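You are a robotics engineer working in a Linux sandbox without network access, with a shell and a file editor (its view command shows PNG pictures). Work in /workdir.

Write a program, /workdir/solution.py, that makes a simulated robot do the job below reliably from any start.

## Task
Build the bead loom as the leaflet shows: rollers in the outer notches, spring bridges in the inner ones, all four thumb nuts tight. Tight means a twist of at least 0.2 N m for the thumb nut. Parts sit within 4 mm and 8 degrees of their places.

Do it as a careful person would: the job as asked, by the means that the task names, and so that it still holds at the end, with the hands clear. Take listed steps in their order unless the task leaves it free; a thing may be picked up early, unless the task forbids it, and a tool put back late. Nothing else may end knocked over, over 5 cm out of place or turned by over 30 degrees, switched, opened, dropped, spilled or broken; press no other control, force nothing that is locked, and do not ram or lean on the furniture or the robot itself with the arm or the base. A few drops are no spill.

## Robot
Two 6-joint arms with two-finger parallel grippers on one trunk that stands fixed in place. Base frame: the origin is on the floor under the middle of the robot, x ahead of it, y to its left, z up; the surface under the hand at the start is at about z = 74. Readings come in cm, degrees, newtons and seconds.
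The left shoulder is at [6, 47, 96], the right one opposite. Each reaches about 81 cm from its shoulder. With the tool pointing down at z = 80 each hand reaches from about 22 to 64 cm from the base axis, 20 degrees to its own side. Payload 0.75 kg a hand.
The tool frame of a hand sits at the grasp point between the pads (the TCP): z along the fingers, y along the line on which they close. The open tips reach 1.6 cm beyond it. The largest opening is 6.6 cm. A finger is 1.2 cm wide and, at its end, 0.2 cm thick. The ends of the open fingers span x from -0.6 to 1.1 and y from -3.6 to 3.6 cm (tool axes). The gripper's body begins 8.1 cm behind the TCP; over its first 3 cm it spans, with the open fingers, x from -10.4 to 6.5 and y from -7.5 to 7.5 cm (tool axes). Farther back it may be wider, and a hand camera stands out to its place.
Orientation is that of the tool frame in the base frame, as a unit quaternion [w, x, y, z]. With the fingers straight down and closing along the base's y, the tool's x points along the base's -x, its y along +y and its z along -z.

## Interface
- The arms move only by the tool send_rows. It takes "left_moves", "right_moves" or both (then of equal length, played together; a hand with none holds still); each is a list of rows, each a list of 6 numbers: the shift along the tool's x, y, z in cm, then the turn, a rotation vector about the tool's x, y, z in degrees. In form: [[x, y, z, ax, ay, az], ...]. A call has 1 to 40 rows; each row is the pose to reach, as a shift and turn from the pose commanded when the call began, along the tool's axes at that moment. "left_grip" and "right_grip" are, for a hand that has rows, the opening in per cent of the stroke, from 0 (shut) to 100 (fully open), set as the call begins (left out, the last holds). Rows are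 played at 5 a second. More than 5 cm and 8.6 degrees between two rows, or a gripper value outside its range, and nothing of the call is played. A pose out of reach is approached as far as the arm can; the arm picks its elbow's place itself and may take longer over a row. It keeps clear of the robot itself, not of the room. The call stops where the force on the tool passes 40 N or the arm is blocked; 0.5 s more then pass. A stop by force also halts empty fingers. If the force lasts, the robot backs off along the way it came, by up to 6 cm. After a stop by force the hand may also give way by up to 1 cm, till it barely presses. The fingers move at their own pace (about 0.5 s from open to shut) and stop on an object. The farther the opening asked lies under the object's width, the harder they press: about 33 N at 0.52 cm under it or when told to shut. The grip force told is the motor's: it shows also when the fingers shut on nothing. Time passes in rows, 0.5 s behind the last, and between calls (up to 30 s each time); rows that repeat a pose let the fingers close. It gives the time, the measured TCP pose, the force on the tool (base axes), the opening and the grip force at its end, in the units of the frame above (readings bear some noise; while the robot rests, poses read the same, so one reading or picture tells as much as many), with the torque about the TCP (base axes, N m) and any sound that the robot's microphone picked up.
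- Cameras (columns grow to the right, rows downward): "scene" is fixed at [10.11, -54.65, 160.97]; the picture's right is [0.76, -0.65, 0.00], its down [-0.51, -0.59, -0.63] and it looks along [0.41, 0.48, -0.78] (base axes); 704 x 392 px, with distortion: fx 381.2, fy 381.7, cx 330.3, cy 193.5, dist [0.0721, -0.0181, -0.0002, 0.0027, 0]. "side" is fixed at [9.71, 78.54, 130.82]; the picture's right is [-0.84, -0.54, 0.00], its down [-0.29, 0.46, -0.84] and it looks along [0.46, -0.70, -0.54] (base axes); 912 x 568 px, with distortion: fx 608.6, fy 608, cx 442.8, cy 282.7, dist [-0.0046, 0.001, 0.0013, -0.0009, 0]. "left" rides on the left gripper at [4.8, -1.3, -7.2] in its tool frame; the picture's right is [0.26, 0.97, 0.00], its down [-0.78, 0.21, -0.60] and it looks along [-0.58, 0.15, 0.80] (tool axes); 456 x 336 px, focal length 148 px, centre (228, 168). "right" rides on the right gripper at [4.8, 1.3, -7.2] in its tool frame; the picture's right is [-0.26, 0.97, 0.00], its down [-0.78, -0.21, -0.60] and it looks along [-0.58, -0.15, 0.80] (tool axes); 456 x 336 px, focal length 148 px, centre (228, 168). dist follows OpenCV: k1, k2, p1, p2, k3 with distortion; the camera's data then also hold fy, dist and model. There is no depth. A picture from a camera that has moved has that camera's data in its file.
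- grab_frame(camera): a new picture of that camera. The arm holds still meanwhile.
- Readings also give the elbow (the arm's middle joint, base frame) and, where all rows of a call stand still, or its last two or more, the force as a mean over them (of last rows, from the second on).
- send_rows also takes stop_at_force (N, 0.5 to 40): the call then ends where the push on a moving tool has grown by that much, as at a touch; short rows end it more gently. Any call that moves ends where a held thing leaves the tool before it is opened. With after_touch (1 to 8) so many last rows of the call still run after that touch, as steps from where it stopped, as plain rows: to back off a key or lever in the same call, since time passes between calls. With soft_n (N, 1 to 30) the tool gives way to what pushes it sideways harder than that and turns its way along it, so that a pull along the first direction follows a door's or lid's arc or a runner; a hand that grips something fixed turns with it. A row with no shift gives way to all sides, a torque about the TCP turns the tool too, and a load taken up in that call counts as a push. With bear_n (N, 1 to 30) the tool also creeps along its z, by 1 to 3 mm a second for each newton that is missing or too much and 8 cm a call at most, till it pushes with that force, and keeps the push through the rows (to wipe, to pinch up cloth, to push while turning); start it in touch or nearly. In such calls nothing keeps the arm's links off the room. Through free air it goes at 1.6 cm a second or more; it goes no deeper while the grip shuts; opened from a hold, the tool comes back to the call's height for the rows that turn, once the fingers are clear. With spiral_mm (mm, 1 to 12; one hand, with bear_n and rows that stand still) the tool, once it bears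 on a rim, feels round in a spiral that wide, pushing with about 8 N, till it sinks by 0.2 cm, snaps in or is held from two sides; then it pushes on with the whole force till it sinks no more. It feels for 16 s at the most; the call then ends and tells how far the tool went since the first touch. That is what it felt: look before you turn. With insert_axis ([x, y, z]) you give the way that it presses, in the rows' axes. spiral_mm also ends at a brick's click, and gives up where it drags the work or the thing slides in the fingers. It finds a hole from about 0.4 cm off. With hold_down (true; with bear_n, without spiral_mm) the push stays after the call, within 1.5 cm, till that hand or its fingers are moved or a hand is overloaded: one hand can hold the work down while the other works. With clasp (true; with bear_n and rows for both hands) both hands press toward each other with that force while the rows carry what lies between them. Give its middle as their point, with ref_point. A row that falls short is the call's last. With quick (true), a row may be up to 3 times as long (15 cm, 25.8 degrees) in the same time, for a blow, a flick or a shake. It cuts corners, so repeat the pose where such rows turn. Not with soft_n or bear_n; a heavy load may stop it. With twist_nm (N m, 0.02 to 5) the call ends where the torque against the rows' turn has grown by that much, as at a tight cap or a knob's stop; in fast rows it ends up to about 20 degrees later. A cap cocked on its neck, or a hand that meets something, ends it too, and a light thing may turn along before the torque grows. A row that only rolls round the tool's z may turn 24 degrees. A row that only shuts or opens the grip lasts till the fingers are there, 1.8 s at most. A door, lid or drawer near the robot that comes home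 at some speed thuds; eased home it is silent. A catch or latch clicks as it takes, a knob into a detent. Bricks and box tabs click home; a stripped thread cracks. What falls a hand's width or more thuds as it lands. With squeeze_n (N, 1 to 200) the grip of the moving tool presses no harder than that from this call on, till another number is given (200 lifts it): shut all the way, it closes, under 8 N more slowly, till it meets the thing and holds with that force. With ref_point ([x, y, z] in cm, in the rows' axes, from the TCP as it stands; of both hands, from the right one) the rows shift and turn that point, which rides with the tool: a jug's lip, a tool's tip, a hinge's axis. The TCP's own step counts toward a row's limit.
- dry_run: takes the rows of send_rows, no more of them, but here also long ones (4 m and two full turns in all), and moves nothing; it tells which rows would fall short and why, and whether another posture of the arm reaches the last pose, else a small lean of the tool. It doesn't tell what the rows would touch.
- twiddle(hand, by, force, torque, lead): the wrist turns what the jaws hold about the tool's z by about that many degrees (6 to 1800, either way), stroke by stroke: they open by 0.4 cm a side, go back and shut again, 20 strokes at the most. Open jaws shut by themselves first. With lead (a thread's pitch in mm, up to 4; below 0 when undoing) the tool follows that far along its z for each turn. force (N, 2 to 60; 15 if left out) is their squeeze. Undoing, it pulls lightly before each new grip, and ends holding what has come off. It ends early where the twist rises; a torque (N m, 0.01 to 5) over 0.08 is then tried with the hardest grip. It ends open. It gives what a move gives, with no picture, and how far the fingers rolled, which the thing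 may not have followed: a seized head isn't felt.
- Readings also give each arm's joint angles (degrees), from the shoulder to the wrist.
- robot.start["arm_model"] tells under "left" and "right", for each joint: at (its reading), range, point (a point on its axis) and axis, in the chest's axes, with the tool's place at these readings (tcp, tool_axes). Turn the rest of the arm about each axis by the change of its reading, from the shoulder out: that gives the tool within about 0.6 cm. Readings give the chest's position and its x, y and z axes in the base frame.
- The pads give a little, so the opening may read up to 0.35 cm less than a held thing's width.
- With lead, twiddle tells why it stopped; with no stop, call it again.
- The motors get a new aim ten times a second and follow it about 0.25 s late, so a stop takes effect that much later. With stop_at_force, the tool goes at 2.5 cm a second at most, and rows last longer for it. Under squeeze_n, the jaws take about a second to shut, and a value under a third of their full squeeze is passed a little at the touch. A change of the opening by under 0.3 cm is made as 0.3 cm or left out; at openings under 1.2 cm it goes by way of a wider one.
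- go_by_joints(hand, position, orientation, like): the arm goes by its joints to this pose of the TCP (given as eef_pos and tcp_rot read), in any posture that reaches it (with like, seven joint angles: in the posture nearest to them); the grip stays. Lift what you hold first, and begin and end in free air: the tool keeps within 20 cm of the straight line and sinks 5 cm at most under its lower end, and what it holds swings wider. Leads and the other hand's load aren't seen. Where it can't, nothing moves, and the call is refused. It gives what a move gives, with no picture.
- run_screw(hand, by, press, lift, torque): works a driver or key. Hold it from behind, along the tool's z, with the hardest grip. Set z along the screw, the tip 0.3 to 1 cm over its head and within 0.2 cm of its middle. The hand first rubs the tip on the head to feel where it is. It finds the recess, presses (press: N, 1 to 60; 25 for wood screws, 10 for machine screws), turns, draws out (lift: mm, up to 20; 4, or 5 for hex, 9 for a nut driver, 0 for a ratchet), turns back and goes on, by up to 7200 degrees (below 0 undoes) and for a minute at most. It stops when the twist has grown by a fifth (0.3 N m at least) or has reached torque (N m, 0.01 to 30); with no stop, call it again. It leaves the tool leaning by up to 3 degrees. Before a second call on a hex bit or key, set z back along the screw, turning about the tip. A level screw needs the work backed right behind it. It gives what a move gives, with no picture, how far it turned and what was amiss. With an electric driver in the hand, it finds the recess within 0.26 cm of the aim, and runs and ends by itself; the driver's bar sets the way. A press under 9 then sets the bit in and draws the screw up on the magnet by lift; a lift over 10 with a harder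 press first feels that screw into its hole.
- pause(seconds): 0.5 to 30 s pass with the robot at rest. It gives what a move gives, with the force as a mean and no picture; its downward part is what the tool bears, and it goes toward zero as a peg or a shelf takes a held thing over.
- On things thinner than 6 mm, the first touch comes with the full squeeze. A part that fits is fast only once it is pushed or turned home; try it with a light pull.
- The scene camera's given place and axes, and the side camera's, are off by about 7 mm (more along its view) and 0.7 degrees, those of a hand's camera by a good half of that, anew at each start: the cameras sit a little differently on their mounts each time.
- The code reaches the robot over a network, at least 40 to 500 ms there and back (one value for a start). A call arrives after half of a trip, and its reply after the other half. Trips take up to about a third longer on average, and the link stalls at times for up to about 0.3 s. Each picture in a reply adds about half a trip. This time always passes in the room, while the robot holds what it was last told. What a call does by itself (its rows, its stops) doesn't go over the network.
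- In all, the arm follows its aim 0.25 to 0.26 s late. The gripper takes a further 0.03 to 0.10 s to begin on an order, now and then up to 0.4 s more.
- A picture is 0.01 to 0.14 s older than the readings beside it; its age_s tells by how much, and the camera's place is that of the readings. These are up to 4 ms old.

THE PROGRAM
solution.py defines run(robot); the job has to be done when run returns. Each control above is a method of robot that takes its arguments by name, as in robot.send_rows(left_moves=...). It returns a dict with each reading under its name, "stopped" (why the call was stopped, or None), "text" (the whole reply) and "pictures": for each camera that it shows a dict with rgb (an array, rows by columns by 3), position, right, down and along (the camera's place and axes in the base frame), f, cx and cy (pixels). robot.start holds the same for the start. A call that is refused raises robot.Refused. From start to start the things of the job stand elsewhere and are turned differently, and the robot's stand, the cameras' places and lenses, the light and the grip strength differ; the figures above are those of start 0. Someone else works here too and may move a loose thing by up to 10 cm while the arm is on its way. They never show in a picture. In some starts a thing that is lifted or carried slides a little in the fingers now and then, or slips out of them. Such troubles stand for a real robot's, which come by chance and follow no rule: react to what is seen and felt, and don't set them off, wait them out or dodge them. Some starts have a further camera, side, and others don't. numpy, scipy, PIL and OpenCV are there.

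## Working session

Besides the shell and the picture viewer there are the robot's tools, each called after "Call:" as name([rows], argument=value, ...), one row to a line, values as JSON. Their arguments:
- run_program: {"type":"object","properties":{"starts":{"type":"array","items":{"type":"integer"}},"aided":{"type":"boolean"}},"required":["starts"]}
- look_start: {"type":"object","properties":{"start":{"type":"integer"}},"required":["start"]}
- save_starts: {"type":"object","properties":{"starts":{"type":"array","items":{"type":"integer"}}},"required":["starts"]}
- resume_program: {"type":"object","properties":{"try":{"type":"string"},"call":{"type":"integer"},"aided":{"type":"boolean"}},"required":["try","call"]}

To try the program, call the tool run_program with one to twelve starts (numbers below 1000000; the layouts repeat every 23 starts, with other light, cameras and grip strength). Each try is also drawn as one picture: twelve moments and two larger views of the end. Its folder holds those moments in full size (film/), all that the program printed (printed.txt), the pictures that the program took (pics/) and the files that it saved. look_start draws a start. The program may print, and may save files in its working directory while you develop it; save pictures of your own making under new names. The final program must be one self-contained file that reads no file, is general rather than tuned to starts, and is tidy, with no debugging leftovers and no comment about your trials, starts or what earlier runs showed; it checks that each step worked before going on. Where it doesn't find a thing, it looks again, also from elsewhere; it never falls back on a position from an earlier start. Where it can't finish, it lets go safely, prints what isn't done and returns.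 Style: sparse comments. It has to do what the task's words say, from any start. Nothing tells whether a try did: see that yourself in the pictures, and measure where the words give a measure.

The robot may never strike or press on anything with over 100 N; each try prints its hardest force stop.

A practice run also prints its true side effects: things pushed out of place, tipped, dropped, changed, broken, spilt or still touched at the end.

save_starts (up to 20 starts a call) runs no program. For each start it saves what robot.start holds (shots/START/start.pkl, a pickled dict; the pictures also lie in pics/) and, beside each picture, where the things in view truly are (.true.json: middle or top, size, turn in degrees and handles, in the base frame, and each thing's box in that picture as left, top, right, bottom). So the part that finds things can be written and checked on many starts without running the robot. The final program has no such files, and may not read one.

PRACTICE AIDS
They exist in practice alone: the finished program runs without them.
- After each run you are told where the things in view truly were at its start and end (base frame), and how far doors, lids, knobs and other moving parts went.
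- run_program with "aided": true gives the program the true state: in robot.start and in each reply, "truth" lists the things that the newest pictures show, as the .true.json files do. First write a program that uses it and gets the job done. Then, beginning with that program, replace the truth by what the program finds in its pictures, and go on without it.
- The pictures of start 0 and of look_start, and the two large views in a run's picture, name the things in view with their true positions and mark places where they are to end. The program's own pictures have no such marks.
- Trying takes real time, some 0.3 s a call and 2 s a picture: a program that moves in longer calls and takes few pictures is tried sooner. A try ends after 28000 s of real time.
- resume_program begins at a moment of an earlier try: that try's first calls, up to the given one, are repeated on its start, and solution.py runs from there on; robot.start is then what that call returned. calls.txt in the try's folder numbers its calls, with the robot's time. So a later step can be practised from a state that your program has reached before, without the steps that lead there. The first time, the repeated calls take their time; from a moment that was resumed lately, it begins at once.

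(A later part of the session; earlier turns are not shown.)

```bash
cd /workdir; cat src/g_plan.py src/h_motion.py src/i_job.py
```

```text
# ---------------------------------------------------------------- grasps

HANDOVER = 70


@functools.lru_cache(64)
def hand_points(opening):
    """Points on the fingers and the gripper's body, each with the room that it needs."""
    rings = np.vstack([finger(opening, s, (0, 0.4, 0.8, 1.3, 1.9, 2.6, 3.3, 4.1, 5.0)) for s in SIGNS]).reshape(-1, 4, 3)
    fingers = np.vstack([(1 - t) * rings + t * np.roll(rings, 1, 1) for t in (0, 1 / 3, 2 / 3)]).reshape(-1, 3)
    knuckles = grid(np.linspace(-2.5, 3, 5), [s * (opening / 2 + y) for s in SIGNS for y in (0.7, 2.4)], [-4.5, -6.3])
    body = [grid(np.linspace(-3, 3, 5), np.linspace(-7.5, 7.5, 11), [-8.1]), grid([-3, 3], [-7.5, 7.5], [-11]),
            grid(np.linspace(-10.4, -4, 5), np.linspace(-3, 3, 5), [-8.1]), grid([-10.4], [-3, 3], [-12]),
            grid([4.5, 6.5], np.linspace(-3, 3, 5), [-7.0]), grid([-4, 0, 4], [-4, 0, 4], [-15, -20, -24])]
    P = np.vstack([fingers] + [b.reshape(-1, 3) for b in [knuckles] + body])
    return P, np.clip(0.1 + 0.07 * (TIP[2] - P[:, 2]), 0, 0.7)


def hand_gap(A, a_opening, B, b_opening):
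    """The spare room between two hands."""
    (P, p_need), (Q, q_need) = hand_points(a_opening), hand_points(b_opening)
    return (cdist(apply(A, P), apply(B, Q)) - 3 * (p_need[:, None] + q_need)).min()


class Grasp:
    """The tool's pose on a part before and after the fingers have squared it up, and how awkward that is."""

    def __init__(self, T, hold, width, opening, cost):
        self.T, self.hold, self.width, self.opening, self.cost = T, hold, width, min(opening, OPEN), cost


def pinches(kind):
    """Closing axis, width, play of the open jaws, the fingertips' places, and cost of each way to pinch a part."""
    if kind == 'cheek':
        yield Y, 1.8, 1.6, [(0, 0, 3.0)], 0
        yield Y, 1.8, 1.4, [(x, 0, z) for x in (-1.8, 1.8) for z in (2.2, 3.2)] + [(0, 0, 3.9), (0, 0, 1.6)], 6
        yield Z, SEAT_Z, 1.3, [(x, y, SEAT_Z / 2) for x in (-0.6, 0.6) for y in (-0.3, 0.3)], 5
    elif kind == 'roller':
        yield Y, 2.2, 1.2, [(0, 0, -0.25)], 0
        yield Y, 2.2, 1.0, [(x, 0, -0.25) for x in (-2, -1, 1, 2)], 6
    elif kind == 'bridge':
        yield Y, 1.2, 1.4, [(0, 0, 1.2)], 0
        yield Y, 1.2, 1.0, [(x, 0, 1.3) for x in (-2, -1, 1, 2)], 6
        yield Z, 2.9, 1.2, [(x, y, 1.45) for x in (-2.2, 2.2) for y in (-0.3, 0.3)], 5
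    elif kind == 'bar':
        yield Y, 1.8, 1.3, [(0, 0, 0.25), (0, 0, 0.85)], 0
        yield Y, 1.8, 0.9, [(x, 0, z) for x in (-1.2, 0, 1.2) for z in (0.4, 0.7)], 6
        yield X, 5.8, 0.8, [(0, y, 0.55) for y in (-0.3, 0.3)], 10
    else:
        for yaw in range(0, 180, 15):
            yield heading(yaw), 2.54, 1.2, [(0, 0, 0.55)], 0
            yield heading(yaw), 2.54, 0.9, [(0, 0, 0.9)], 6


@functools.cache
def grasps(kind):
    out, tip = [], TIP if kind != 'nut' else np.array([0.1, 0, TIP[2]])
    skews = [(s, pose(R=rot(X * s)) @ pose(-tip)) for s in ((0, -12, 12, -24, 24) if kind != 'nut' else (0, -12, 12))]
    for axis, width, play, points, cost in pinches(kind):
        for pitch, sign in itertools.product(range(0, 360, 10), SIGNS):
            A = frame(sign * axis, rot(axis * pitch) @ (Y if axis[2] else Z))
            for point, (skew, S) in itertools.product(points, skews):
                depth = ((point - SHAPES[kind].filling) @ A[:, 2]).max()
                if depth > 0.4 and (abs(skew) < 20 or width < 2.5):
                    out.append(Grasp(pose(point, A) @ S, pose(point - A @ tip, A), width,
                                     width + play + 0.04 * abs(skew), cost + 1.0 * abs(skew)))
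    return out


def symmetries(kind):
    """The turns after which a part looks the same."""
    turns = [rot(Z * t) for t in range(0, 360, 15 if kind == 'nut' else 180)]
    if kind == 'bar':
        turns += [R @ UPSIDE_DOWN for R in turns]
    return [pose(SHAPES[kind].middle - R @ SHAPES[kind].middle, R) for R in turns]


def tilt(T):
    return np.degrees(np.arccos(np.clip(-T[..., 2, 2], -1, 1)))


def crowding(scene, T, opening, part, part_pose):
    """The cost of the little room that the hand has at this pose and on its way down to it."""
    P, need = hand_points(opening)
    P = apply(T, P)
    P, need = np.vstack([P, P + 1.5 * Z, P + 4 * Z]), np.tile(need, 3)
    own = part.shape.distance(apply(inv(part_pose), P)) + 0.15
    spare = (np.minimum(scene.room(P, part), own) - need).min()
    return np.inf if spare < -0.25 else 100 * max(0.1 - spare, 0) + 6 * max(0.6 - spare, 0)


class Place:
    """Where a part may be put: a seat, a spot from which it can be taken anew, or the other hand's grasp."""

    def __init__(self, T, cost=0, seat=None, grasp=None):
        self.T, self.cost, self.seat, self.grasp = T, cost, seat, grasp

    def costs(self, arm, holds):
        """What it costs an arm to put a part here in each of these holds."""
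        costs = awkwardness(arm, self.T @ holds, 55, 0.3)
        if self.seat:
            over = awkwardness(arm, shifted(self.T, (self.seat.hurdles[0][0] + 0.8) * Z) @ holds, 50, 0.3)
            costs = np.maximum(costs, over) + 0.06 * np.maximum(tilt(self.T @ holds) - 15, 0) ** 2
        return self.cost + costs


def awkwardness(arm, T, most_tilt, most_bank):
    """The costs of tool poses; inf where the tool, or the line on which it closes, is too far out of level."""
    costs, ok = np.full(len(T), np.inf), (tilt(T) <= most_tilt) & (np.abs(T[:, 2, 1]) < most_bank)
    if ok.any():
        costs[ok] = arm.strain(T[ok]) + 0.2 * tilt(T[ok]) + 0.004 * tilt(T[ok]) ** 2
    return costs


def putting(arm, places, holds):
    return np.array([p.costs(arm, holds) for p in places]).reshape(len(places), len(holds))


def onward(arm, kind, poses, places):
    """Roughly what it would cost an arm to take a part from each of these poses to one of the places."""
    holds = np.array([g.hold for g in grasps(kind) if g.cost < 6])
    ends = putting(arm, places, holds).min(0, initial=np.inf)
    holds, ends = holds[ends < np.inf], ends[ends < np.inf]
    return np.array([(awkwardness(arm, T @ holds, 55, 0.1) + ends).min(initial=np.inf) for T in poses])


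def takings(arm, part, failures):
    """The grasps in which an arm can take a part, their costs, and the tool's poses on the part."""
    if part.on is arm:
        return [arm.grasp], np.zeros(1), inv(part.T)[None]
    options = grasps(part.kind)
    A = part.T @ np.array([g.T for g in options])
    costs = awkwardness(arm, A, 64, 0.65) + [g.cost for g in options]
    for T in failures:
        costs += 15 * (np.abs(A - T).max((1, 2)) < 0.6)
    keep = np.flatnonzero(costs < np.inf)
    return [options[i] for i in keep], costs[keep], np.array([options[i].hold for i in keep]).reshape(-1, 4, 4)


def best_plan(scene, arm, part, places, failures):
    """The cheapest grasp that both takes a part and puts it in one of these places: cost, grasp, place."""
    options, first, holds = takings(arm, part, failures)
    costs = first + putting(arm, places, holds)
    best, at_source, budget = (np.inf, None, None), {}, 600
    for k in np.argsort(costs, axis=None):
        i, j = divmod(k, len(options))
        place, g, cost = places[i], options[j], costs[i, j]
        if cost >= best[0] or budget < 0:
            break
        if g not in at_source:
            at_source[g] = 0 if part.on is arm else crowding(scene, part.T @ g.T, g.opening, part, part.T)
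            budget -= 0.25
        if cost + at_source[g] < best[0]:
            cost += at_source[g] + crowding(scene, place.T @ holds[j], g.width + 0.7, part, place.T)
            best, budget = min(best, (cost, g, place), key=lambda o: o[0]), budget - 1
    return best


def best_meeting(giver, hold, opening, taker, kind):
    """The cost and the place in the air at which the other hand takes a held part by its sides, from its top."""
    best = (np.inf, None)
    for g in grasps(kind):
        if abs(g.T[2, 1]) > 0.01 or g.T[2, 2] > -0.8 or g.cost > 6 or g.T[:3, 2] @ hold[:3, 2] > 0.501:
            continue
        spare = hand_gap(hold, opening, g.T, g.opening)
        cost = 0.3 * tilt(g.T) + 25 * max(0.5 - spare, 0)
        if spare > -1.5 and cost < best[0]:
            axes = frame(hold[:3, 2] - g.T[:3, 2], hold[:3, 2] + g.T[:3, 2])
            turns = [rot(v) @ frame(-giver.side * Y, -Z) @ axes.T for v in itertools.product((-15, 0, 15), (0, -20, -40), [0])]
            H = np.array([pose([x, y, TABLE + 17], R) for R in turns for x in (36, 42) for y in (-6, 0, 6)])
            costs = cost + giver.strain(H @ hold) + taker.strain(H @ g.T) + taker.strain(H @ g.T @ pose(-6 * Z))
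            if costs.min() < best[0]:
                best = (costs.min(), Place(H[costs.argmin()], grasp=g))
    return best


def best_handover(scene, giver, taker, part, failures, best):
    """Improves on the best plan so far, if it can, by passing a part that isn't upright to the other hand."""
    options, first, holds = takings(giver, part, failures)
    first, budget = np.where(tilt(holds) > 55, first, np.inf), 30
    for j in np.argsort(first)[:400]:
        g = options[j]
        cost = HANDOVER + first[j] + (0 if part.on is giver else crowding(scene, part.T @ g.T, g.opening, part, part.T))
        if cost < best[0] and budget:
            more, place = best_meeting(giver, holds[j], g.opening, taker, part.kind)
            best, budget = min(best, (cost + more, g, place), key=lambda o: o[0]), budget - 1
    return best


# ---------------------------------------------------------------- moving the arms

class Arm(Chain):
    """Moves the tool to true poses, leading each joint's command through its friction."""

    FRICTION = np.array([0.14, 0.76, 0.3, 0.1, 0.1, 0.1])

    def __init__(self, link, name):
        super().__init__(link.state, name)
        self.link, self.sag, self.fix = link, np.zeros(6), np.zeros(6)
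        self.held = self.grasp = self.origin = None
        self.lose_track()

    def read(self, what):
        return self.link.state[f'{self.name}_{what}']

    def reading(self):
        return reading_of(self.link.state, self.name)

    def tool(self):
        T = self.true(self.reading())
        return screw(T, self.fix, T[:3, 3])

    def wanted(self, T):
        return self.aim(screw(T, -self.fix, T[:3, 3]))

    def home(self):
        return pose([32, 40 * self.side, 98], downward(0))

    def within_reach(self, T):
        toward = unit((self.shoulder - T[:3, 3]) * [1, 1, 0])
        for _ in range(80):
            if self.joints(self.wanted(T))[2] >= self.LIMITS[0, 2] - 4:
                break
            T = shifted(T, 0.25 * toward)
        return T

    def error(self, T, point=TIP):
        return apply(self.tool(), point) - apply(T, point)

    def settle(self, T, within, point=TIP, tries=3):
        """Goes to a pose, and again till this point of the tool is that near its place across."""
        for _ in range(tries):
            self.go(T, pace=1.0, hold=0)
            error = self.error(T, point)
            if np.hypot(*error[:2]) < within and abs(error[2]) < 0.25:
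                break

    def rise(self, height, pace=1.5, **options):
        return self.go(self.within_reach(shifted(self.tool(), height * Z)), pace=pace, hold=0, **options)

    def grip(self, opening):
        self.stay(1, **self.jaws(opening))

    def jaws(self, opening):
        return {} if opening is None else {self.name + '_grip': float(np.clip(100 * opening / OPEN, 0, 100))}

    def stay(self, rows, **options):
        reply = self.link.call('send_rows', **{self.name + '_moves': [[0.0] * 6] * rows}, **options)
        if reply['stopped'] or 'bear_n' in options:
            self.lose_track()
        return reply

    def twist(self):
        """The torque against a clockwise roll."""
        return -self.reading()[:3, 2] @ self.read('wrist_torque')

    def roll(self, by, step, sink=0.0, hold=0, **options):
        """Turns the tool about its own axis in rows of this many degrees, sinking along it."""
        n = int(abs(by) / step) + 1
        rows = [[0, 0, float(sink * t), 0, 0, float(by * t)] for t in np.minimum(np.arange(1, n + hold + 1) / n, 1)]
        reply = self.link.call('send_rows', **{self.name + '_moves': rows}, **options)
        self.command = self.joints(self.forward(self.command) @ pose(sink * Z, rot(Z * by)))
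        if reply['stopped']:
            self.lose_track()
        return reply

    def line(self, A, B, pace):
        """Poses from A to B, easing in and out, with the wrist rolling the way that it can."""
        first, last = self.joints(A)[5], self.joints(B)[5]
        span = max(np.linalg.norm(B[:3, 3] - A[:3, 3]) / pace, angle(A[:3, 2], B[:3, 2]) / 6, abs(last - first) / 6)
        n = int(span + 1) + 2 * (span > 2)
        speed = np.minimum(np.minimum(np.arange(n), np.arange(n)[::-1]) + 1, 3)
        poses = [A]
        for t in np.cumsum(speed) / speed.sum():
            T = (1 - t) * A + t * B
            T = pose(T[:3, 3], frame(poses[-1][:3, 1], T[:3, 2]))
            roll = (1 - t) * first + t * last - self.joints(T)[5]
            poses.append(T @ pose(R=rot(Z * roll)))
        return poses[1:]

    def go(self, *targets, pace=3.5, grip=None, **options):
        """Goes through these true poses in straight lines."""
        path = [self.reading()]
        for T in targets:
            path += self.line(path[-1], self.wanted(T), pace)
        return self.link.play({self: path}, **self.jaws(grip), **options)

    def commands(self, path):
        """The joint commands that take the arm along these readings."""
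        q, out = self.joints(np.array(path)), [self.command]
        for before, want in zip(q, q[1:]):
            self.lead = np.clip(self.lead + (want - before) * self.FRICTION / 0.1, -self.FRICTION, self.FRICTION)
            step = want + self.lead + self.sag - out[-1]
            shift, turn = gap(self.forward(out[-1]), self.forward(out[-1] + step))
            n = int(max(shift / 4.6, turn / 8.0)) + 1
            out += list(out[-1] + np.outer(np.arange(1, n + 1) / n, step))
        return out

    def arrive(self, origin, command, free):
        """Learns from where the arm has come to rest how its joints stick and, in free air, how they sag."""
        now, before = self.joints(self.reading()), self.joints(origin)
        rest, way = command - self.sag - now, now - before
        moved = (np.abs(self.lead) == self.FRICTION) & ((np.abs(way) > 1) | (way * np.sign(self.lead) > 0.12))
        self.command, self.lead = command, np.where(moved, self.lead, np.clip(rest, -self.FRICTION, self.FRICTION))
        if free:
            self.sag = self.sag + (rest - self.lead) * (1.0 if self.lost or np.abs(way).max() > 12 else 0.45)
            self.lost = False

    def lose_track(self):
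        """After a call in which the robot chose the command itself."""
        self.command, self.lead, self.lost = self.joints(self.reading()) + self.sag, np.zeros(6), True


class Link:
    """The robot, with its latest readings."""

    def __init__(self, robot):
        self.robot, self.state = robot, dict(robot.start)

    def call(self, control, **arguments):
        try:
            reply = getattr(self.robot, control)(**arguments)
        except self.robot.Refused as refusal:
            raise Trouble(f'the robot refused a call: {refusal}') from refusal
        self.state.update(reply)
        return reply

    def play(self, paths, hold=1, free=True, **options):
        """Takes each arm along its path of readings; free says that the tools end touching nothing."""
        courses = {arm: arm.commands(path) for arm, path in paths.items()}
        length = max(map(len, courses.values())) + hold
        for i in range(0, length - 1, 40):
            for arm, course in courses.items():
                origin, *poses = map(arm.forward, (course + course[-1:] * length)[:length][i:i + 41])
                steps = [inv(origin) @ T for T in poses]
                options[arm.name + '_moves'] = [np.r_[T[:3, 3], rotvec(T)].tolist() for T in steps]
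            reply = self.call('send_rows', **options)
            if reply['stopped']:
                for arm in paths:
                    arm.lose_track()
                return reply
        for arm, path in paths.items():
            arm.arrive(path[0], courses[arm][-1], free)
        return reply


# ---------------------------------------------------------------- looking, reaching, taking

# x, y (on the arm's own side), z, heading (outward) and forward tilt of the views that survey the table
SURVEY = [(30, 40, 97, 0, 0), (34, 24, 92, 65, 0), (33, 50, 92, 70, 0), (46, 42, 93, 75, 0), (53, 42, 94, 0, 20),
          (44, 36, 92, -10, 8), (50, 28, 93, -90, 0), (44, 15, 92, -90, 10), (36, 8, 92, -25, 10), (33, 20, 90, -10, 0)]
SAFE = TABLE + STUD_TOP + 1.8


class Worker:
    """The two arms with what they know of the table."""

    def __init__(self, robot):
        self.link, self.segment = Link(robot), Segmenter(WEIGHTS)
        self.arms = [Arm(self.link, name) for name in ('left', 'right')]
        self.scene, self.failures, self.random = None, [], np.random.default_rng(0)

    def other(self, arm):
        return self.arms[arm is self.arms[0]]

    def nearest_arm(self, point):
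        return min(self.arms, key=lambda a: a.stretch(point))

    def picture(self, arm):
        picture = self.link.call('grab_frame', camera=arm.name)['pictures'][arm.name]
        if arm.mount is None:
            arm.mount = given_mount(picture, arm.reading())
        return View(picture, arm, arm.reading(), arm.read('opening'), self.segment(picture['rgb']))

    def viewpoint(self, arm, x, y, z, yaw, lean):
        """A survey pose; while parts are missing, each time a somewhat different one."""
        T = pose([x, arm.side * y, z + 3 * bool(self.scene and y < 30)], downward(arm.side * yaw) @ rot(Y * -lean))
        for _ in range(20 if self.scene and any(map(self.scene.lacks, COUNTS)) else 0):
            other = screw(T, self.random.uniform(-1, 1, 6) * [5, 6, 1.5, 6, 6, 30], T[:3, 3])
            if arm.strain(other) < 12 and self.scene.room(apply(other, hand_points(OPEN)[0])).min() > 6:
                return other
        return T

    def survey(self):
        views = self.scene.views if self.scene else []
        views.clear()
        for arm in self.arms:
            self.park(arm)
        for arm in self.arms:
            own, arm.fix = [], np.zeros(6)
            for row in SURVEY:
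                arm.go(self.viewpoint(arm, *row), grip=OPEN)
                own.append(self.picture(arm))
            arm.go(arm.home())
            if not self.scene:
                arm.mount = find_mount(own, arm.mount)
            views += own
        self.scene = Scene(views, self.scene)

    def look(self, arm, trust=0.12, need_base=True):
        if arm.held:
            self.check_grip(arm)
        view = self.picture(arm)
        if arm.held:
            refit_held(arm.held, view, trust)
        if self.scene.update(view):
            arm.fix = offset(arm.true(view.reading), view.tool)
        elif need_base:
            raise Trouble('the base is not where it was')
        return view

    def check_grip(self, arm):
        if arm.read('opening') < 0.35:
            part, arm.held = arm.held, None
            self.scene.parts.remove(part)
            raise Trouble(f'the {part.kind} has slipped out')

    def move(self, arm, *targets, **options):
        reply = arm.go(*targets, **options)
        if arm.held:
            self.check_grip(arm)
        if reply['stopped']:
            raise Trouble('the hand was stopped: ' + reply['stopped'])

    def travel(self, arm, T, grip=None):
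        """Takes the hand to a pose: straight where the way is clear, else over the top of everything."""
        P, need = hand_points(max(grip or 0, arm.read('opening')))
        if arm.held:
            P = np.vstack([P, apply(arm.held.T, arm.held.shape.edges[::4, :3])])
            need = np.r_[need, np.full(len(P) - len(need), 0.3)]
        A = arm.tool()

        def raised(B):
            return arm.within_reach(shifted(B, Z * max(SAFE - apply(B, P)[:, 2].min(), 0)))

        def spare(stops):
            poses = [B for a, b in zip(stops, stops[1:]) for B in arm.line(a, b, 2)]
            return (self.scene.room(np.vstack([apply(B, P) for B in poses])).reshape(len(poses), -1) - need).min()

        if spare([A, T]) > (0.6 if gap(A, T)[0] < 8 else 4):
            stops = [T]
        else:
            stops = [raised(A), raised(T)]
            back = raised(pose(0.5 * (A + T)[:3, 3] * [0, 1, 1] + [38, 0, 2], downward(-20 * arm.side)))
            if spare(stops) < min(0, spare([stops[0], back, stops[1]]) - 1):
                stops.insert(1, back)
            stops.append(T)
        stops = [b for a, b in zip([A] + stops, stops) if b is stops[-1] or max(gap(a, b)) > 0.3]
        if grip is not None and len(stops) > 1:
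            self.move(arm, stops.pop(0), hold=0)
        if gap(A, T)[0] > 12:
            arm.fix = np.zeros(6)
        self.move(arm, *stops, grip=grip, pace=2.5 if arm.held else 3.5)

    def park(self, arm):
        if not self.scene:
            arm.go(arm.home(), grip=OPEN)
        elif gap(arm.tool(), arm.home())[0] > 3:
            self.travel(arm, arm.home(), None if arm.held else OPEN)

    def overlook(self, arm, T):
        """Looks at the place of a grasp from just over it."""
        P, need = hand_points(OPEN)
        spot = arm.within_reach(shifted(T, 3 * Z - 4 * T[:3, 2]))
        while (self.scene.room(apply(spot, P)) - need).min() < 0.6 and spot[2, 3] < SAFE + 4:
            spot = arm.within_reach(shifted(spot, Z))
        self.travel(arm, spot, OPEN)
        return self.look(arm)

    def inspect(self, arm, part, T):
        view = self.overlook(arm, T)
        if part not in self.scene.parts:
            raise Trouble(f'the {part.kind} is no longer where it was')
        self.scene.parts.remove(part)
        body, (_, fill, edges) = self.scene.locate(part.kind, part.centre(), [view], part.T)
        if fill < 0.5 or edges < 0.3:
            raise Trouble(f'the {part.kind} does not look as it should')
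        part.T = body.T
        self.scene.parts.append(part)

    def descend(self, arm, T, opening, height):
        """Lowers the open fingers to a grasp from this high over it."""
        self.travel(arm, arm.within_reach(shifted(T, (height + 1) * Z)), opening)
        arm.settle(shifted(T, height * Z), 0.15)
        self.move(arm, T, pace=0.8)
        if abs(arm.error(T)[2]) > 0.12 or np.linalg.norm(arm.error(T)) > 0.22:
            self.move(arm, T, free=abs(arm.error(T)[2]) < 0.3)
        if arm.error(T)[2] > 0.5:
            raise Trouble('the fingers do not get down')

    def close_on(self, arm, part, g):
        for again in (True, False):
            missed = inv(part.pose() @ g.T) @ arm.tool()
            arm.grip(0)
            if -0.45 < arm.read('opening') - g.width < 0.3:
                break
            wide = arm.read('opening') > g.width
            arm.grip(g.opening)
            if not (wide and again):
                raise Trouble(f'the fingers did not close on the {part.kind}')
            arm.rise(0.25)
        part.T = inv(shifted(g.hold, g.hold[:3, :3] @ (missed[:3, 3] * [1, 0, 1])))
        part.on, arm.held, arm.grasp = arm, part, g

    def take(self, arm, part, g):
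        T = part.T @ g.T
        self.failures.append(T)
        arm.origin = part.T
        self.descend(arm, T, g.opening, min(part.centre()[2] + part.shape.middle[2] - apply(T, TIP)[2] + 0.7, 3))
        self.close_on(arm, part, g)
        arm.rise(3)
        self.check_grip(arm)
        self.failures.pop()

    def release(self, arm, play=0.8):
        part, arm.held = arm.held, None
        part.T, part.on = part.pose(), None
        arm.grip(arm.read('opening') + play)
        return part

    def set_down(self, arm, T):
        part = arm.held
        self.travel(arm, arm.within_reach(shifted(T @ inv(part.T), 2.5 * Z)))
        self.look(arm, 0.06, need_base=False)
        A = T @ inv(part.T)
        self.move(arm, shifted(A, 0.5 * Z), pace=1)
        self.move(arm, shifted(A, -0.2 * Z), pace=0.3, free=False)
        self.release(arm, 1.0)
        part.T = self.scene.resting(part.kind, T[:3, :3], part.centre())
        arm.rise(4)

    def hand_over(self, giver, place):
        part, taker, g = giver.held, self.other(giver), place.grasp
        self.park(taker)
        self.travel(giver, place.T @ inv(part.T))
        self.move(giver, place.T @ inv(part.T))
        seen = Body(part.kind, part.pose())
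        self.travel(taker, seen.T @ g.T @ pose(-12 * Z), OPEN)
        for back, spread, reaches in ((6, 0.8, [16, 12, 9, 6, 4, 3, 2]), (3.5, 0.3, [7, 5, 3, 2])):
            self.move(taker, seen.T @ g.T @ pose(-back * Z), pace=1.5)
            view = self.picture(taker)
            view.tool = taker.tool()
            adjust([view], [seen], {seen: (seen.T, [spread] * 3 + [4 * spread] * 3, np.eye(3))}, reaches, play=0)
            found, length = view.support(seen, [])
            if found < 0.3 * length:
                raise Trouble(f'the other hand does not see the {part.kind}')
        self.move(taker, seen.T @ g.T, pace=0.8, grip=g.opening + 0.6)
        taker.settle(seen.T @ g.T, 0.2, tries=2)
        self.check_grip(giver)
        self.close_on(taker, seen, g)
        part.on, part.T, taker.held, giver.held = taker, seen.T, part, None
        taker.origin = giver.origin
        giver.grip(giver.read('opening') + 1.4)
        giver.go(giver.tool() @ pose(-7 * Z), pace=1.2)
        self.park(giver)
        self.look(taker, 0)
```

```bash
cd /workdir; cat src/j_build.py src/k_seat.py src/l_nut.py src/m_run.py
```

```text
# ---------------------------------------------------------------- the job

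STUDS = np.array([(s * STUD_X, t * STUD_Y, 0) for s in SIGNS for t in SIGNS])
BAR_Z = POCKET + SEAT_Z
NUT_Z = BAR_Z + 1.1
# The heights over its seat at which a part may catch on its way down, each with the turn that takes it past.
HURDLES = {'cheek': [(STUD_TOP - POCKET, 0), (PLATE - POCKET, 0)], 'roller': [(1.45, 0), (0.5, 0)],
           'bridge': [(SEAT_Z - NOTCH_Z, 0)], 'bar': [(STUD_TOP - BAR_Z, 0), (1.6, 6), (0.67, -3)],
           'nut': [(STUD_TOP - NUT_Z, 0)]}
THREAD, PITCH = 0.63, 0.1
NUT_GRIP, NUT_OPENING, STROKE = 8.4, 3.5, 324
# heading and length of a shift, and a turn
WIGGLE = [(0, 0, 3), (0, 0, -3), (90, 0.2, 2), (0, 0.25, -2), (270, 0.2, 2), (180, 0.25, -2), (90, 0.1, 0)]


class Seat:
    """A part's place on the base."""

    def __init__(self, kind, x, y, z):
        self.kind, self.hurdles, self.rest = kind, HURDLES[kind], THREAD * (kind == 'nut')
        self.part, self.threaded, self.tight = None, False, False
        self.T = pose((x, y, z), rot(Z * 90 * (y == 0)))


def all_seats():
    return ([Seat('cheek', x, y, POCKET) for x, y, _ in STUDS]
            + [Seat('roller', s * (STUD_X + NOTCH_X), 0, POCKET + NOTCH_Z + 0.39) for s in SIGNS]
            + [Seat('bridge', s * (STUD_X - NOTCH_X), 0, POCKET + NOTCH_Z) for s in SIGNS]
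            + [Seat('bar', x, y, BAR_Z) for x, y, _ in STUDS]
            + [Seat('nut', x, y, NUT_Z) for x, y, _ in STUDS])


def on_table(states, P):
    """Points of the base, for each of its states (x, y, yaw)."""
    x, y, yaw = (states[..., i, None] for i in range(3))
    flat = x + 1j * y + np.exp(1j * np.radians(yaw)) * (P[:, 0] + 1j * P[:, 1])
    return np.stack([flat.real, flat.imag, TABLE + P[:, 2] + 0 * x], -1)


class Job(Worker):
    def __init__(self, robot):
        super().__init__(robot)
        self.seats, self.detours, self.base_moves = all_seats(), 0, 0

    # ---- bringing the base within reach

    def base_state(self):
        return np.r_[self.scene.base.T[:2, 3], rotvec(self.scene.base.T)[2]]

    def base_stretch(self, states):
        P = on_table(states, STUDS + 12 * Z)
        return np.min([arm.stretch(P) for arm in self.arms], 0).max(-1)

    def base_is_placed(self):
        now = self.base_state()
        lenient = bool(self.scene.seated()) or self.base_moves > 2
        return (self.base_stretch(now) < 57.3 + 1.7 * lenient and abs(abs(now[2]) - 90) < 25 + 15 * lenient
                and now[0] > self.scene.front + 4)

    def base_route(self):
        """States of the base that lead to where each arm reaches one end, brushing as little as can be."""
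        scene, now = self.scene, self.base_state()
        G = grid(*AREA, TABLE + np.array([0.6, 1.6])).reshape(-1, 3)
        taken = (scene.room(G, scene.base) < 0.1).reshape(len(AREA[0]), -1, 2).any(2)
        field = CELL * (ndimage.distance_transform_edt(~taken) - ndimage.distance_transform_edt(taken))
        rim = scene.base.shape.edges[scene.base.shape.edges[:, 2] == 0][::3]

        def clash(states):
            cells = (on_table(states, rim)[..., :2] - G[0, :2]) / CELL
            room = ndimage.map_coordinates(field, np.moveaxis(cells, -1, 0), order=1, mode='nearest').min(-1)
            return 2 * np.maximum(1.5 - room, 0) ** 2 + np.maximum(scene.front + 8 - states[..., 0], 0) ** 2

        def path(vias, goal, n):
            t = np.linspace(0, 1, n)[:, None]
            return (1 - t) ** 2 * now + 2 * t * (1 - t) * vias[..., None, :] + t ** 2 * goal

        routes = []
        for yaw in (-270, -90, 90, 270):
            if abs(yaw - now[2]) < 110:
                goals = grid(np.arange(26, 46.0), np.arange(-14, 15.0), yaw + np.arange(-10, 11, 5)).reshape(-1, 3)
                costs = (2 * clash(goals) + np.maximum(self.base_stretch(goals) - 54, 0) ** 2
                         + np.linalg.norm((goals - now) * [0.1, 0.1, 0.01], axis=1) + 0.05 * np.abs(goals[:, 2] - yaw))
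                goal = goals[costs.argmin()]
                bends = grid(*[np.arange(-12, 13, 2)] * 2, np.linspace(-0.5, 0.5, 5) * (goal - now)[2]).reshape(-1, 3)
                vias = (now + goal) / 2 + bends
                clashes = clash(path(vias, goal, 16))
                costs = clashes.max(1) + clashes.mean(1) + np.linalg.norm(bends * [0.1, 0.1, 0.01], axis=1)
                n = int(np.linalg.norm((goal - now) * [1.5, 1.5, 0.4]) + np.abs(bends[costs.argmin(), :2]).sum()) + 4
                routes.append((costs.min() + 0.03 * abs(yaw - now[2]), path(vias[costs.argmin()], goal, n)))
        return min(routes, key=lambda r: r[0])[1]

    def handles(self, arm, route):
        """Ways for an arm to hold a stud along a route: how far it gets, cost, which stud, the tool's poses."""
        base, start, out = self.scene.base, self.scene.base.T, []
        P, need = hand_points(3.2)
        for k, stud in enumerate(STUDS):
            tops = [b.T[2, 3] + (0.9 if b.kind == 'nut' else b.shape.high[2] + 0.4) for b in self.scene.seated()
                    if np.hypot(*(b.T[:3, 3] - stud)[:2]) < 1]
            points = on_table(route, (stud + max(tops + [3.8]) * Z)[None])[:, 0]
            radial = np.degrees(np.arctan2(*(points[len(route) // 2] - arm.shoulder)[1::-1]))
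            for swing, lean in itertools.product((-30, 0, 30), (10, 25, 40, 50)):
                R = downward(radial + swing) @ rot(Y * -lean)
                poses = np.array([pose(p - R @ (TIP - 0.01 * lean * Z), R) for p in points])
                strain, reached = arm.strain(poses), 0
                for i in list(range(0, len(route) - 1, 4)) + [len(route) - 1]:
                    base.T = pose([*route[i, :2], TABLE], rot(Z * route[i, 2]))
                    if np.isinf(strain[i]) or (self.scene.room(apply(poses[i], P)) - need).min() < 0.1:
                        break
                    reached = i
                base.T = start
                if reached:
                    out.append((reached, strain[:reached + 1].max() + 0.1 * abs(lean - 25) + 0.05 * abs(swing), k, poses))
        return out

    def move_base(self):
        """Slides the base with a stud in each hand, or in one where only one arm reaches it."""
        route, self.base_moves = self.base_route(), self.base_moves + 1
        choices = [self.handles(arm, route) for arm in self.arms]
        best = (np.inf, {})
        for pair in itertools.product(*choices):
            (a_end, a_cost, a_stud, A), (b_end, b_cost, b_stud, B) = pair
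            cost = a_cost + b_cost - 0.5 * np.linalg.norm(STUDS[a_stud] - STUDS[b_stud])
            ends = range(min(a_end, b_end), 0, -4) if a_stud != b_stud else ()
            if ends and cost - 100 * ends[0] / len(route) < best[0]:
                clear = [hand_gap(A[i], 3.2, B[i], 3.2) > 1 for i in range(0, ends[0] + 4, 4) if i < len(route)]
                end = ends[0] if all(clear) else 4 * (clear.index(False) - 1)
                if end > 0 and cost - 100 * end / len(route) < best[0]:
                    best = (cost - 100 * end / len(route), dict(zip(self.arms, (A[:end + 1], B[:end + 1]))))
        if not best[1]:
            singles = [(cost - end, arm, poses[:min(end, 10) + 1]) for arm, options in zip(self.arms, choices)
                       for end, cost, _, poses in options]
            if not singles:
                raise Trouble('no hand gets at the base')
            best = (0, dict([min(singles, key=lambda o: o[0])[1:]]))
        holds, planned = best[1], self.scene.base.T
        for arm, poses in holds.items():
            self.travel(arm, arm.within_reach(shifted(poses[0], 7 * Z - 3 * poses[0][:3, 2])), OPEN)
            self.look(arm)
            shift = apply(self.scene.base.T @ inv(planned), apply(poses[0], TIP)) - apply(poses[0], TIP)
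            self.move(arm, arm.within_reach(shifted(poses[0], shift + 6 * Z)), hold=0, grip=3.6)
            self.move(arm, shifted(poses[0], shift), pace=1.5)
            arm.grip(0)
            if arm.read('opening') < 0.25:
                raise Trouble('the fingers did not close on the stud')
        paths = {arm: [arm.reading()] + [arm.wanted(shifted(T, arm.error(poses[0]))) for T in poses[1:]]
                 for arm, poses in holds.items()}
        self.link.play(paths, free=False)
        for arm in holds:
            arm.grip(arm.read('opening') + 1.6)
        for arm in list(holds)[::-1]:
            arm.rise(7)
            arm.go(arm.home(), grip=OPEN)
        self.survey()

    # ---- choosing what to do next

    def open_seats(self, kind):
        return [seat for seat in self.seats if seat.kind == kind and not seat.part]

    def owner(self, seat):
        return self.nearest_arm(apply(self.scene.base.T, seat.T[:3, 3]))

    def seat_places(self, arm, kind):
        return [Place(self.scene.base.T @ seat.T @ S, 35 * (self.owner(seat) is not arm), seat)
                for seat in self.open_seats(kind) for S in symmetries(kind)]

    def spare_places(self, arm, part):
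        """Spots where a part can be put so as to be taken better, by an arm that has a seat left for it."""
        kind, scene = part.kind, self.scene
        takers = {self.owner(seat) for seat in self.open_seats(kind)} or {arm}
        spots = scene.free_spots(part.shape.high[0] + 0.3, part)
        if not len(spots):
            return []
        costs = (np.maximum(np.min([a.stretch(spots + 4 * Z) for a in takers], 0) - 52, 0) ** 2
                 + np.maximum(arm.stretch(spots + 4 * Z) - 52, 0) ** 2 + 2 * np.maximum(scene.front + 14 - spots[:, 0], 0)
                 + 0.05 * np.linalg.norm(spots - part.centre(), axis=1) + np.maximum(6 - scene.clutter(spots + 9 * Z) / 2, 0)
                 + 3 * (spots[:, 2] == TABLE) + 40 * (spots[:, 2] > TABLE + MAT) + 10 * self.detours
                 + self.random.uniform(0, 3 * self.detours, len(spots)))
        chosen = []
        for _ in range(5):
            chosen.append((spots[costs.argmin()], costs.min()))
            costs[np.linalg.norm(spots - chosen[-1][0], axis=1) < 7] += 1000
        places = []
        for rest in STAGES[kind]:
            turns = symmetries(kind)[::6 if kind == 'nut' else 1][:1 if rest is UPRIGHT and kind != 'bar' else 4]
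            poses = [scene.resting(kind, rot(Z * yaw) @ rest, spot) for spot, _ in chosen for yaw in range(0, 360, 30)]
            ahead = np.min([onward(a, kind, poses, places if rest is ON_SIDE else self.seat_places(a, kind))
                            for a in takers], 0)
            ahead = np.minimum(ahead, 150) if rest is UPRIGHT else ahead + 15
            places += [Place(T @ S, 45 + chosen[i // 12][1] + ahead[i]) for i, T in enumerate(poses) for S in turns
                       if ahead[i] < np.inf]
        return places

    def plan(self, arm, part, enough=50):
        best = best_plan(self.scene, arm, part, self.seat_places(arm, part.kind), self.failures)
        if best[0] > enough and takings(arm, part, [])[0]:
            places = [place for place in self.spare_places(arm, part) if place.cost < best[0]]
            best = min(best, best_plan(self.scene, arm, part, places, self.failures), key=lambda o: o[0])
        if best[0] > max(enough, HANDOVER):
            best = best_handover(self.scene, arm, self.other(arm), part, self.failures, best)
        return best

    def fit_part(self, kind):
        """Takes the handiest loose part of this kind to a seat, or a step nearer to one."""
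        parts = [b for b in self.scene.loose() if b.kind == kind]
        if not parts:
            raise Trouble(f'no loose {kind} is in sight')
        for enough in (np.inf, 50):
            (cost, g, place), arm, part = min(((self.plan(a, b, enough), a, b) for a in self.arms for b in parts),
                                              key=lambda o: o[0][0])
            if cost <= 50:
                break
        if not g:
            raise Trouble(f'there is no way to take a {kind}')
        self.park(self.other(arm))
        self.inspect(arm, part, part.T @ g.T)
        _, g, place = self.plan(arm, part)
        if not g:
            raise Trouble(f'there is no way to take the {kind}')
        self.take(arm, part, g)
        self.look(arm, 0)
        self.deliver(arm)

    def deliver(self, arm):
        _, _, place = self.plan(arm, arm.held, 70)
        if not place:
            raise Trouble(f'there is nowhere to put the {arm.held.kind}')
        if place.seat:
            self.insert(arm, place.seat, inv(self.scene.base.T) @ place.T)
            self.detours = 0
        elif place.grasp:
            self.hand_over(arm, place)
            self.deliver(self.other(arm))
        else:
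            self.set_down(arm, place.T)
            self.detours += 1

    # ---- seating a part

    def misfit(self, part, local):
        """Shift and turn of a part from a place on the base, in the base's axes."""
        return offset(local, inv(self.scene.base.T) @ part.pose(), part.shape.middle)

    def insert(self, arm, seat, local):
        """Lowers the held part into its seat, hurdle by hurdle; where it catches, it backs up and tries anew."""
        part, kind = arm.held, seat.kind
        hurdles, rest, planned = seat.hurdles, seat.rest, part.T
        middle, (sx, sy, _) = apply(local, part.shape.middle), np.sign(seat.T[:3, 3])
        foot = apply(inv(local), seat.T[:3, 3])

        def at(height, turn=0, shift=0 * Z):
            return self.scene.base.T @ screw(local, np.r_[shift + height * Z, -sx * sy * turn * Z], middle) @ inv(part.T)

        def height():
            return self.misfit(part, local)[2]

        def look(trust=0.12):
            self.look(arm, trust)
            slide, swing = gap(inv(planned), inv(part.T))
            if swing > 25 or slide > 0.8 and crowding(self.scene, at(0), arm.read('opening'), part, at(0) @ part.T) > 99:
                raise Trouble(f'the {kind} has shifted in the fingers')

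        def hover(over, turn, shift):
            look()
            arm.settle(at(over, turn, shift), 0.07, apply(part.T, foot), 4)

        def push(level, turn, shift):
            for depth in (0.5, 0.85):
                self.move(arm, at(max(level - depth, 0.15 - 0.6 * depth), turn, shift), pace=0.25, free=False)
                if height() < level - 0.3:
                    return True
            return False

        def pass_hurdle(level, turn, attempt):
            entry = level == hurdles[0][0]
            shift = 0.08 * sy * Y * (turn != 0) + 0.12 * heading(130 * attempt) * (attempt > 1)
            if entry or attempt:
                self.move(arm, at(level + 0.45, turn, shift), pace=0.5)
                hover(level + 0.35, turn, shift)
            else:
                self.move(arm, at(level + 0.3, turn, shift), pace=1.0, free=False, hold=0)
            if push(level, turn, shift):
                return True
            if entry and sy:
                arm.stay(2, bear_n=6, spiral_mm=4, insert_axis=(-arm.tool()[2, :3]).tolist())
            else:
                goal = max(level - 0.55, -0.15)
                self.move(arm, *[at(goal, turn + t, r * heading(a)) for a, r, t in WIGGLE], at(goal, turn), free=False)
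            look()
            return height() < level - 0.27

        self.travel(arm, arm.within_reach(at(hurdles[0][0] + 1.6)))
        look()
        for _ in range(3):
            for level, turn in hurdles:
                if height() > level - 0.27 and not any(pass_hurdle(level, turn, attempt) for attempt in range(4)):
                    raise Trouble(f'the {kind} does not go into its seat')
            self.move(arm, at(rest - 0.15), pace=0.25, free=False)
            look()
            error = self.misfit(part, local)
            if error[2] < rest + 0.25 and (np.hypot(*error[3:5]) < 4 or kind in ('roller', 'nut')):
                break
            self.move(arm, shifted(arm.tool(), 0.6 * Z), pace=0.5)
            look(0.04)
        else:
            raise Trouble(f'the {kind} does not sit down')
        self.release(arm)
        part.on, part.T, seat.part = self.scene.base, shifted(local, rest * Z), part
        arm.rise(3)
        self.travel(arm, arm.within_reach(shifted(arm.tool(), 2 * Z)), OPEN)
        self.check_seat(seat, [self.look(arm)])

    def seen_pose(self, part, views):
        """Where the views show a seated part, as it should lie or caught higher, and the share of it that is there."""
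        others, middle = [b for b in self.scene.bodies() if b is not part], apply(part.T, part.shape.middle)
        guesses = [(lift, 0, 0) for lift in (0, 0.45, 0.85, 1.35)] + [(0.45, 5 * s, 0) for s in SIGNS if part.kind != 'nut']
        guesses += [(0.55, 0, s * turn) for s in SIGNS for turn in (10, 22, 40, 70) if part.kind in ('bar', 'cheek')]
        results = []
        for lift, lean, turn in guesses:
            body = Body(part.kind, screw(part.T, np.r_[lift * Z, lean * part.T[:3, 1] + turn * Z], middle), part.on)
            prior = (body.T, [0.12, 0.12, 0.08 + 0.1 * lift, 1.5 + 2 * bool(turn), 1.5 + 2 * bool(turn), 3 + 3 * bool(turn)],
                     np.eye(3))
            adjust(views, [body], {body: prior}, [3 + 3 * bool(turn), 3, 2], others, play=0)
            found, length = np.sum([v.support(body, others) for v in views], 0)
            there, visible = np.sum([v.fill(body, others) for v in views], 0)
            share = (there + 0.3 * 0.05) / (visible + 0.05)
            results.append((found + (0.3 * share - 0.65 - 0.12 * (lift > 0)) * length, body.T, share))
        return max(results, key=lambda r: r[0])[1:]

    def check_seat(self, seat, views, least=0.12):
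        """Counts a part as loose again unless it sits in its seat."""
        part = seat.part
        T, share = self.seen_pose(part, views)
        if share < least:
            seat.part = None
            self.scene.parts.remove(part)
        elif offset(part.T, T, part.shape.middle)[2] > 0.3 and not seat.threaded:
            seat.part, part.on, part.T = None, None, self.scene.base.T @ T

    # ---- tightening a nut

    def tighten(self, seat):
        """Runs a nut down stroke by stroke, then twists it home in small steps."""
        nut, stud = seat.part, seat.T[:3, 3] * [1, 1, 0]
        arm = self.owner(seat)

        def over(height):
            T = pose(apply(self.scene.base.T, stud + (NUT_GRIP + height + TIP[2]) * Z), downward(0))
            return T @ pose(R=rot(Z * (-STROKE / 2 - arm.joints(arm.wanted(T))[5]))) @ pose(-0.08 * X)

        def regrip():
            self.look(arm)
            arm.settle(over(0), 0.12, TIP[2] * Z)
            arm.grip(0)
            if not 2.1 < arm.read('opening') < 2.8:
                raise Trouble('the fingers did not close on the nut')

        def let_go(wind_back):
            arm.grip(NUT_OPENING)
            arm.roll(wind_back, 24)

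        def twist_home():
            regrip()
            twists = []
            while len(twists) < 8 and max(twists, default=0) < friction + 0.32:
                arm.roll(3, 3, hold=3)
                twists.append(arm.twist())
            let_go(-3 * len(twists))
            return max(twists) - friction

        self.park(self.other(arm))
        self.travel(arm, arm.within_reach(over(2.8)), NUT_OPENING + 0.4)
        self.look(arm)
        arm.settle(over(1.5), 0.12, TIP[2] * Z)
        idle, seat.threaded = [], True
        for _ in range(9):
            regrip()
            reply = arm.roll(STROKE, 14, PITCH * STROKE / 360, twist_nm=0.15)
            if reply['stopped']:
                break
            idle.append(arm.twist())
            nut.T = shifted(nut.T, max(-PITCH * STROKE / 360, NUT_Z - nut.T[2, 3]) * Z)
            let_go(-STROKE)
        friction = max(np.median(idle), 0) if idle else 0.05
        let_go(-STROKE / 2 - arm.joints(arm.reading())[5])
        twist = twist_home()
        for _ in range(3):
            if twist < 0.27:
                twist = max(twist, twist_home())
        arm.rise(3)
        nut.T = shifted(nut.T, (NUT_Z - nut.T[2, 3]) * Z)
        T, share = self.seen_pose(nut, [self.look(arm)])
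        down = share > 0.12 and T[2, 3] < NUT_Z + 0.35
        seat.threaded, seat.tight = down or twist > 0.12, down and twist > 0.21
        if not seat.tight:
            raise Trouble('the nut is not tight on its bar')

    # ---- the whole job

    def next_seat(self):
        return next((s for s in self.seats if not s.part or s.kind == 'nut' and not s.tight), None)

    def uncovered(self, seat):
        """Whether no part of a later step lies on this seat's part."""
        later = {'cheek': ('roller', 'bridge', 'bar'), 'roller': ('bar',), 'bridge': ('bar',), 'bar': ('nut',), 'nut': ()}
        return not any(s.part and s.kind in later[seat.kind] and np.hypot(*(s.T - seat.T)[:2, 3]) < 6 for s in self.seats)

    def review(self):
        """Surveys the table anew, checks the parts that could still be taken out, and seeks lost ones on their seats."""
        self.survey()
        scene, kind = self.scene, self.next_seat().kind
        for seat in self.seats:
            views = nearest_views(scene.views, apply(scene.base.T, seat.T[:3, 3]), 3)
            if seat.part and self.uncovered(seat) and not seat.tight:
                self.check_seat(seat, views)
            elif seat in self.open_seats(kind) and scene.lacks(kind):
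                seat.part = Body(kind, shifted(seat.T, seat.rest * Z), scene.base)
                scene.parts.append(seat.part)
                self.check_seat(seat, views, 0.5)

    def free_hand(self, arm, blindly):
        """Puts down what a hand holds, and lifts the hand clear."""
        part = arm.held
        if part and blindly:
            arm.rise(TABLE - part.centre()[2], pace=0.5, free=False, stop_at_force=12)
            self.release(arm)
        elif part:
            arm.rise(np.clip(SAFE + 3 - part.centre()[2], 0, 10))
            self.check_grip(arm)
            place = best_plan(self.scene, arm, part, self.spare_places(arm, part), [])[2]
            self.set_down(arm, place.T if place else arm.origin)
        elif arm.read('opening') < OPEN - 0.5:
            arm.grip(max(arm.read('opening') + 0.8, 2.5))
        if arm.tool()[2, 3] < SAFE + 1:
            arm.rise(SAFE + 2 - arm.tool()[2, 3])

    def free_hands(self):
        for arm in sorted(self.arms, key=lambda a: bool(a.held)):
            for blindly in (False, False, True, True):
                try:
                    self.free_hand(arm, blindly)
                    self.park(arm)
                    break
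                except Trouble as trouble:
                    print('Again:', trouble)

    def step(self, seat):
        if not self.base_is_placed() and self.base_moves < 7:
            self.move_base()
        elif seat.part:
            self.tighten(seat)
        else:
            self.fit_part(seat.kind)

    def build(self):
        """Works through the seats in the leaflet's order; after a setback it frees the hands and looks again."""
        setbacks, lost = collections.Counter(), True
        for _ in range(90):
            seat = self.next_seat()
            if not seat or setbacks[seat.kind] > 7:
                break
            try:
                if lost:
                    self.review()
                    lost = False
                else:
                    self.step(seat)
            except (Trouble, ValueError) as trouble:
                print('Again:', trouble)
                setbacks[seat.kind] += 1
                lost = True
                self.free_hands()

    def report(self):
        missing = collections.Counter(s.kind for s in self.seats if not s.part)
        left = [f'{n} {kind}(s) not in place' for kind, n in missing.items()]
        loose = sum(s.kind == 'nut' and not s.tight for s in self.seats)
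        left += [f'{loose} nut(s) not tight'] * (loose > 0)
        return 'Not done: ' + ', '.join(left) if left else 'The loom is built and all four nuts are tight.'


def run(robot):
    job = Job(robot)
    try:
        job.build()
    finally:
        job.free_hands()
        print(job.report())
```

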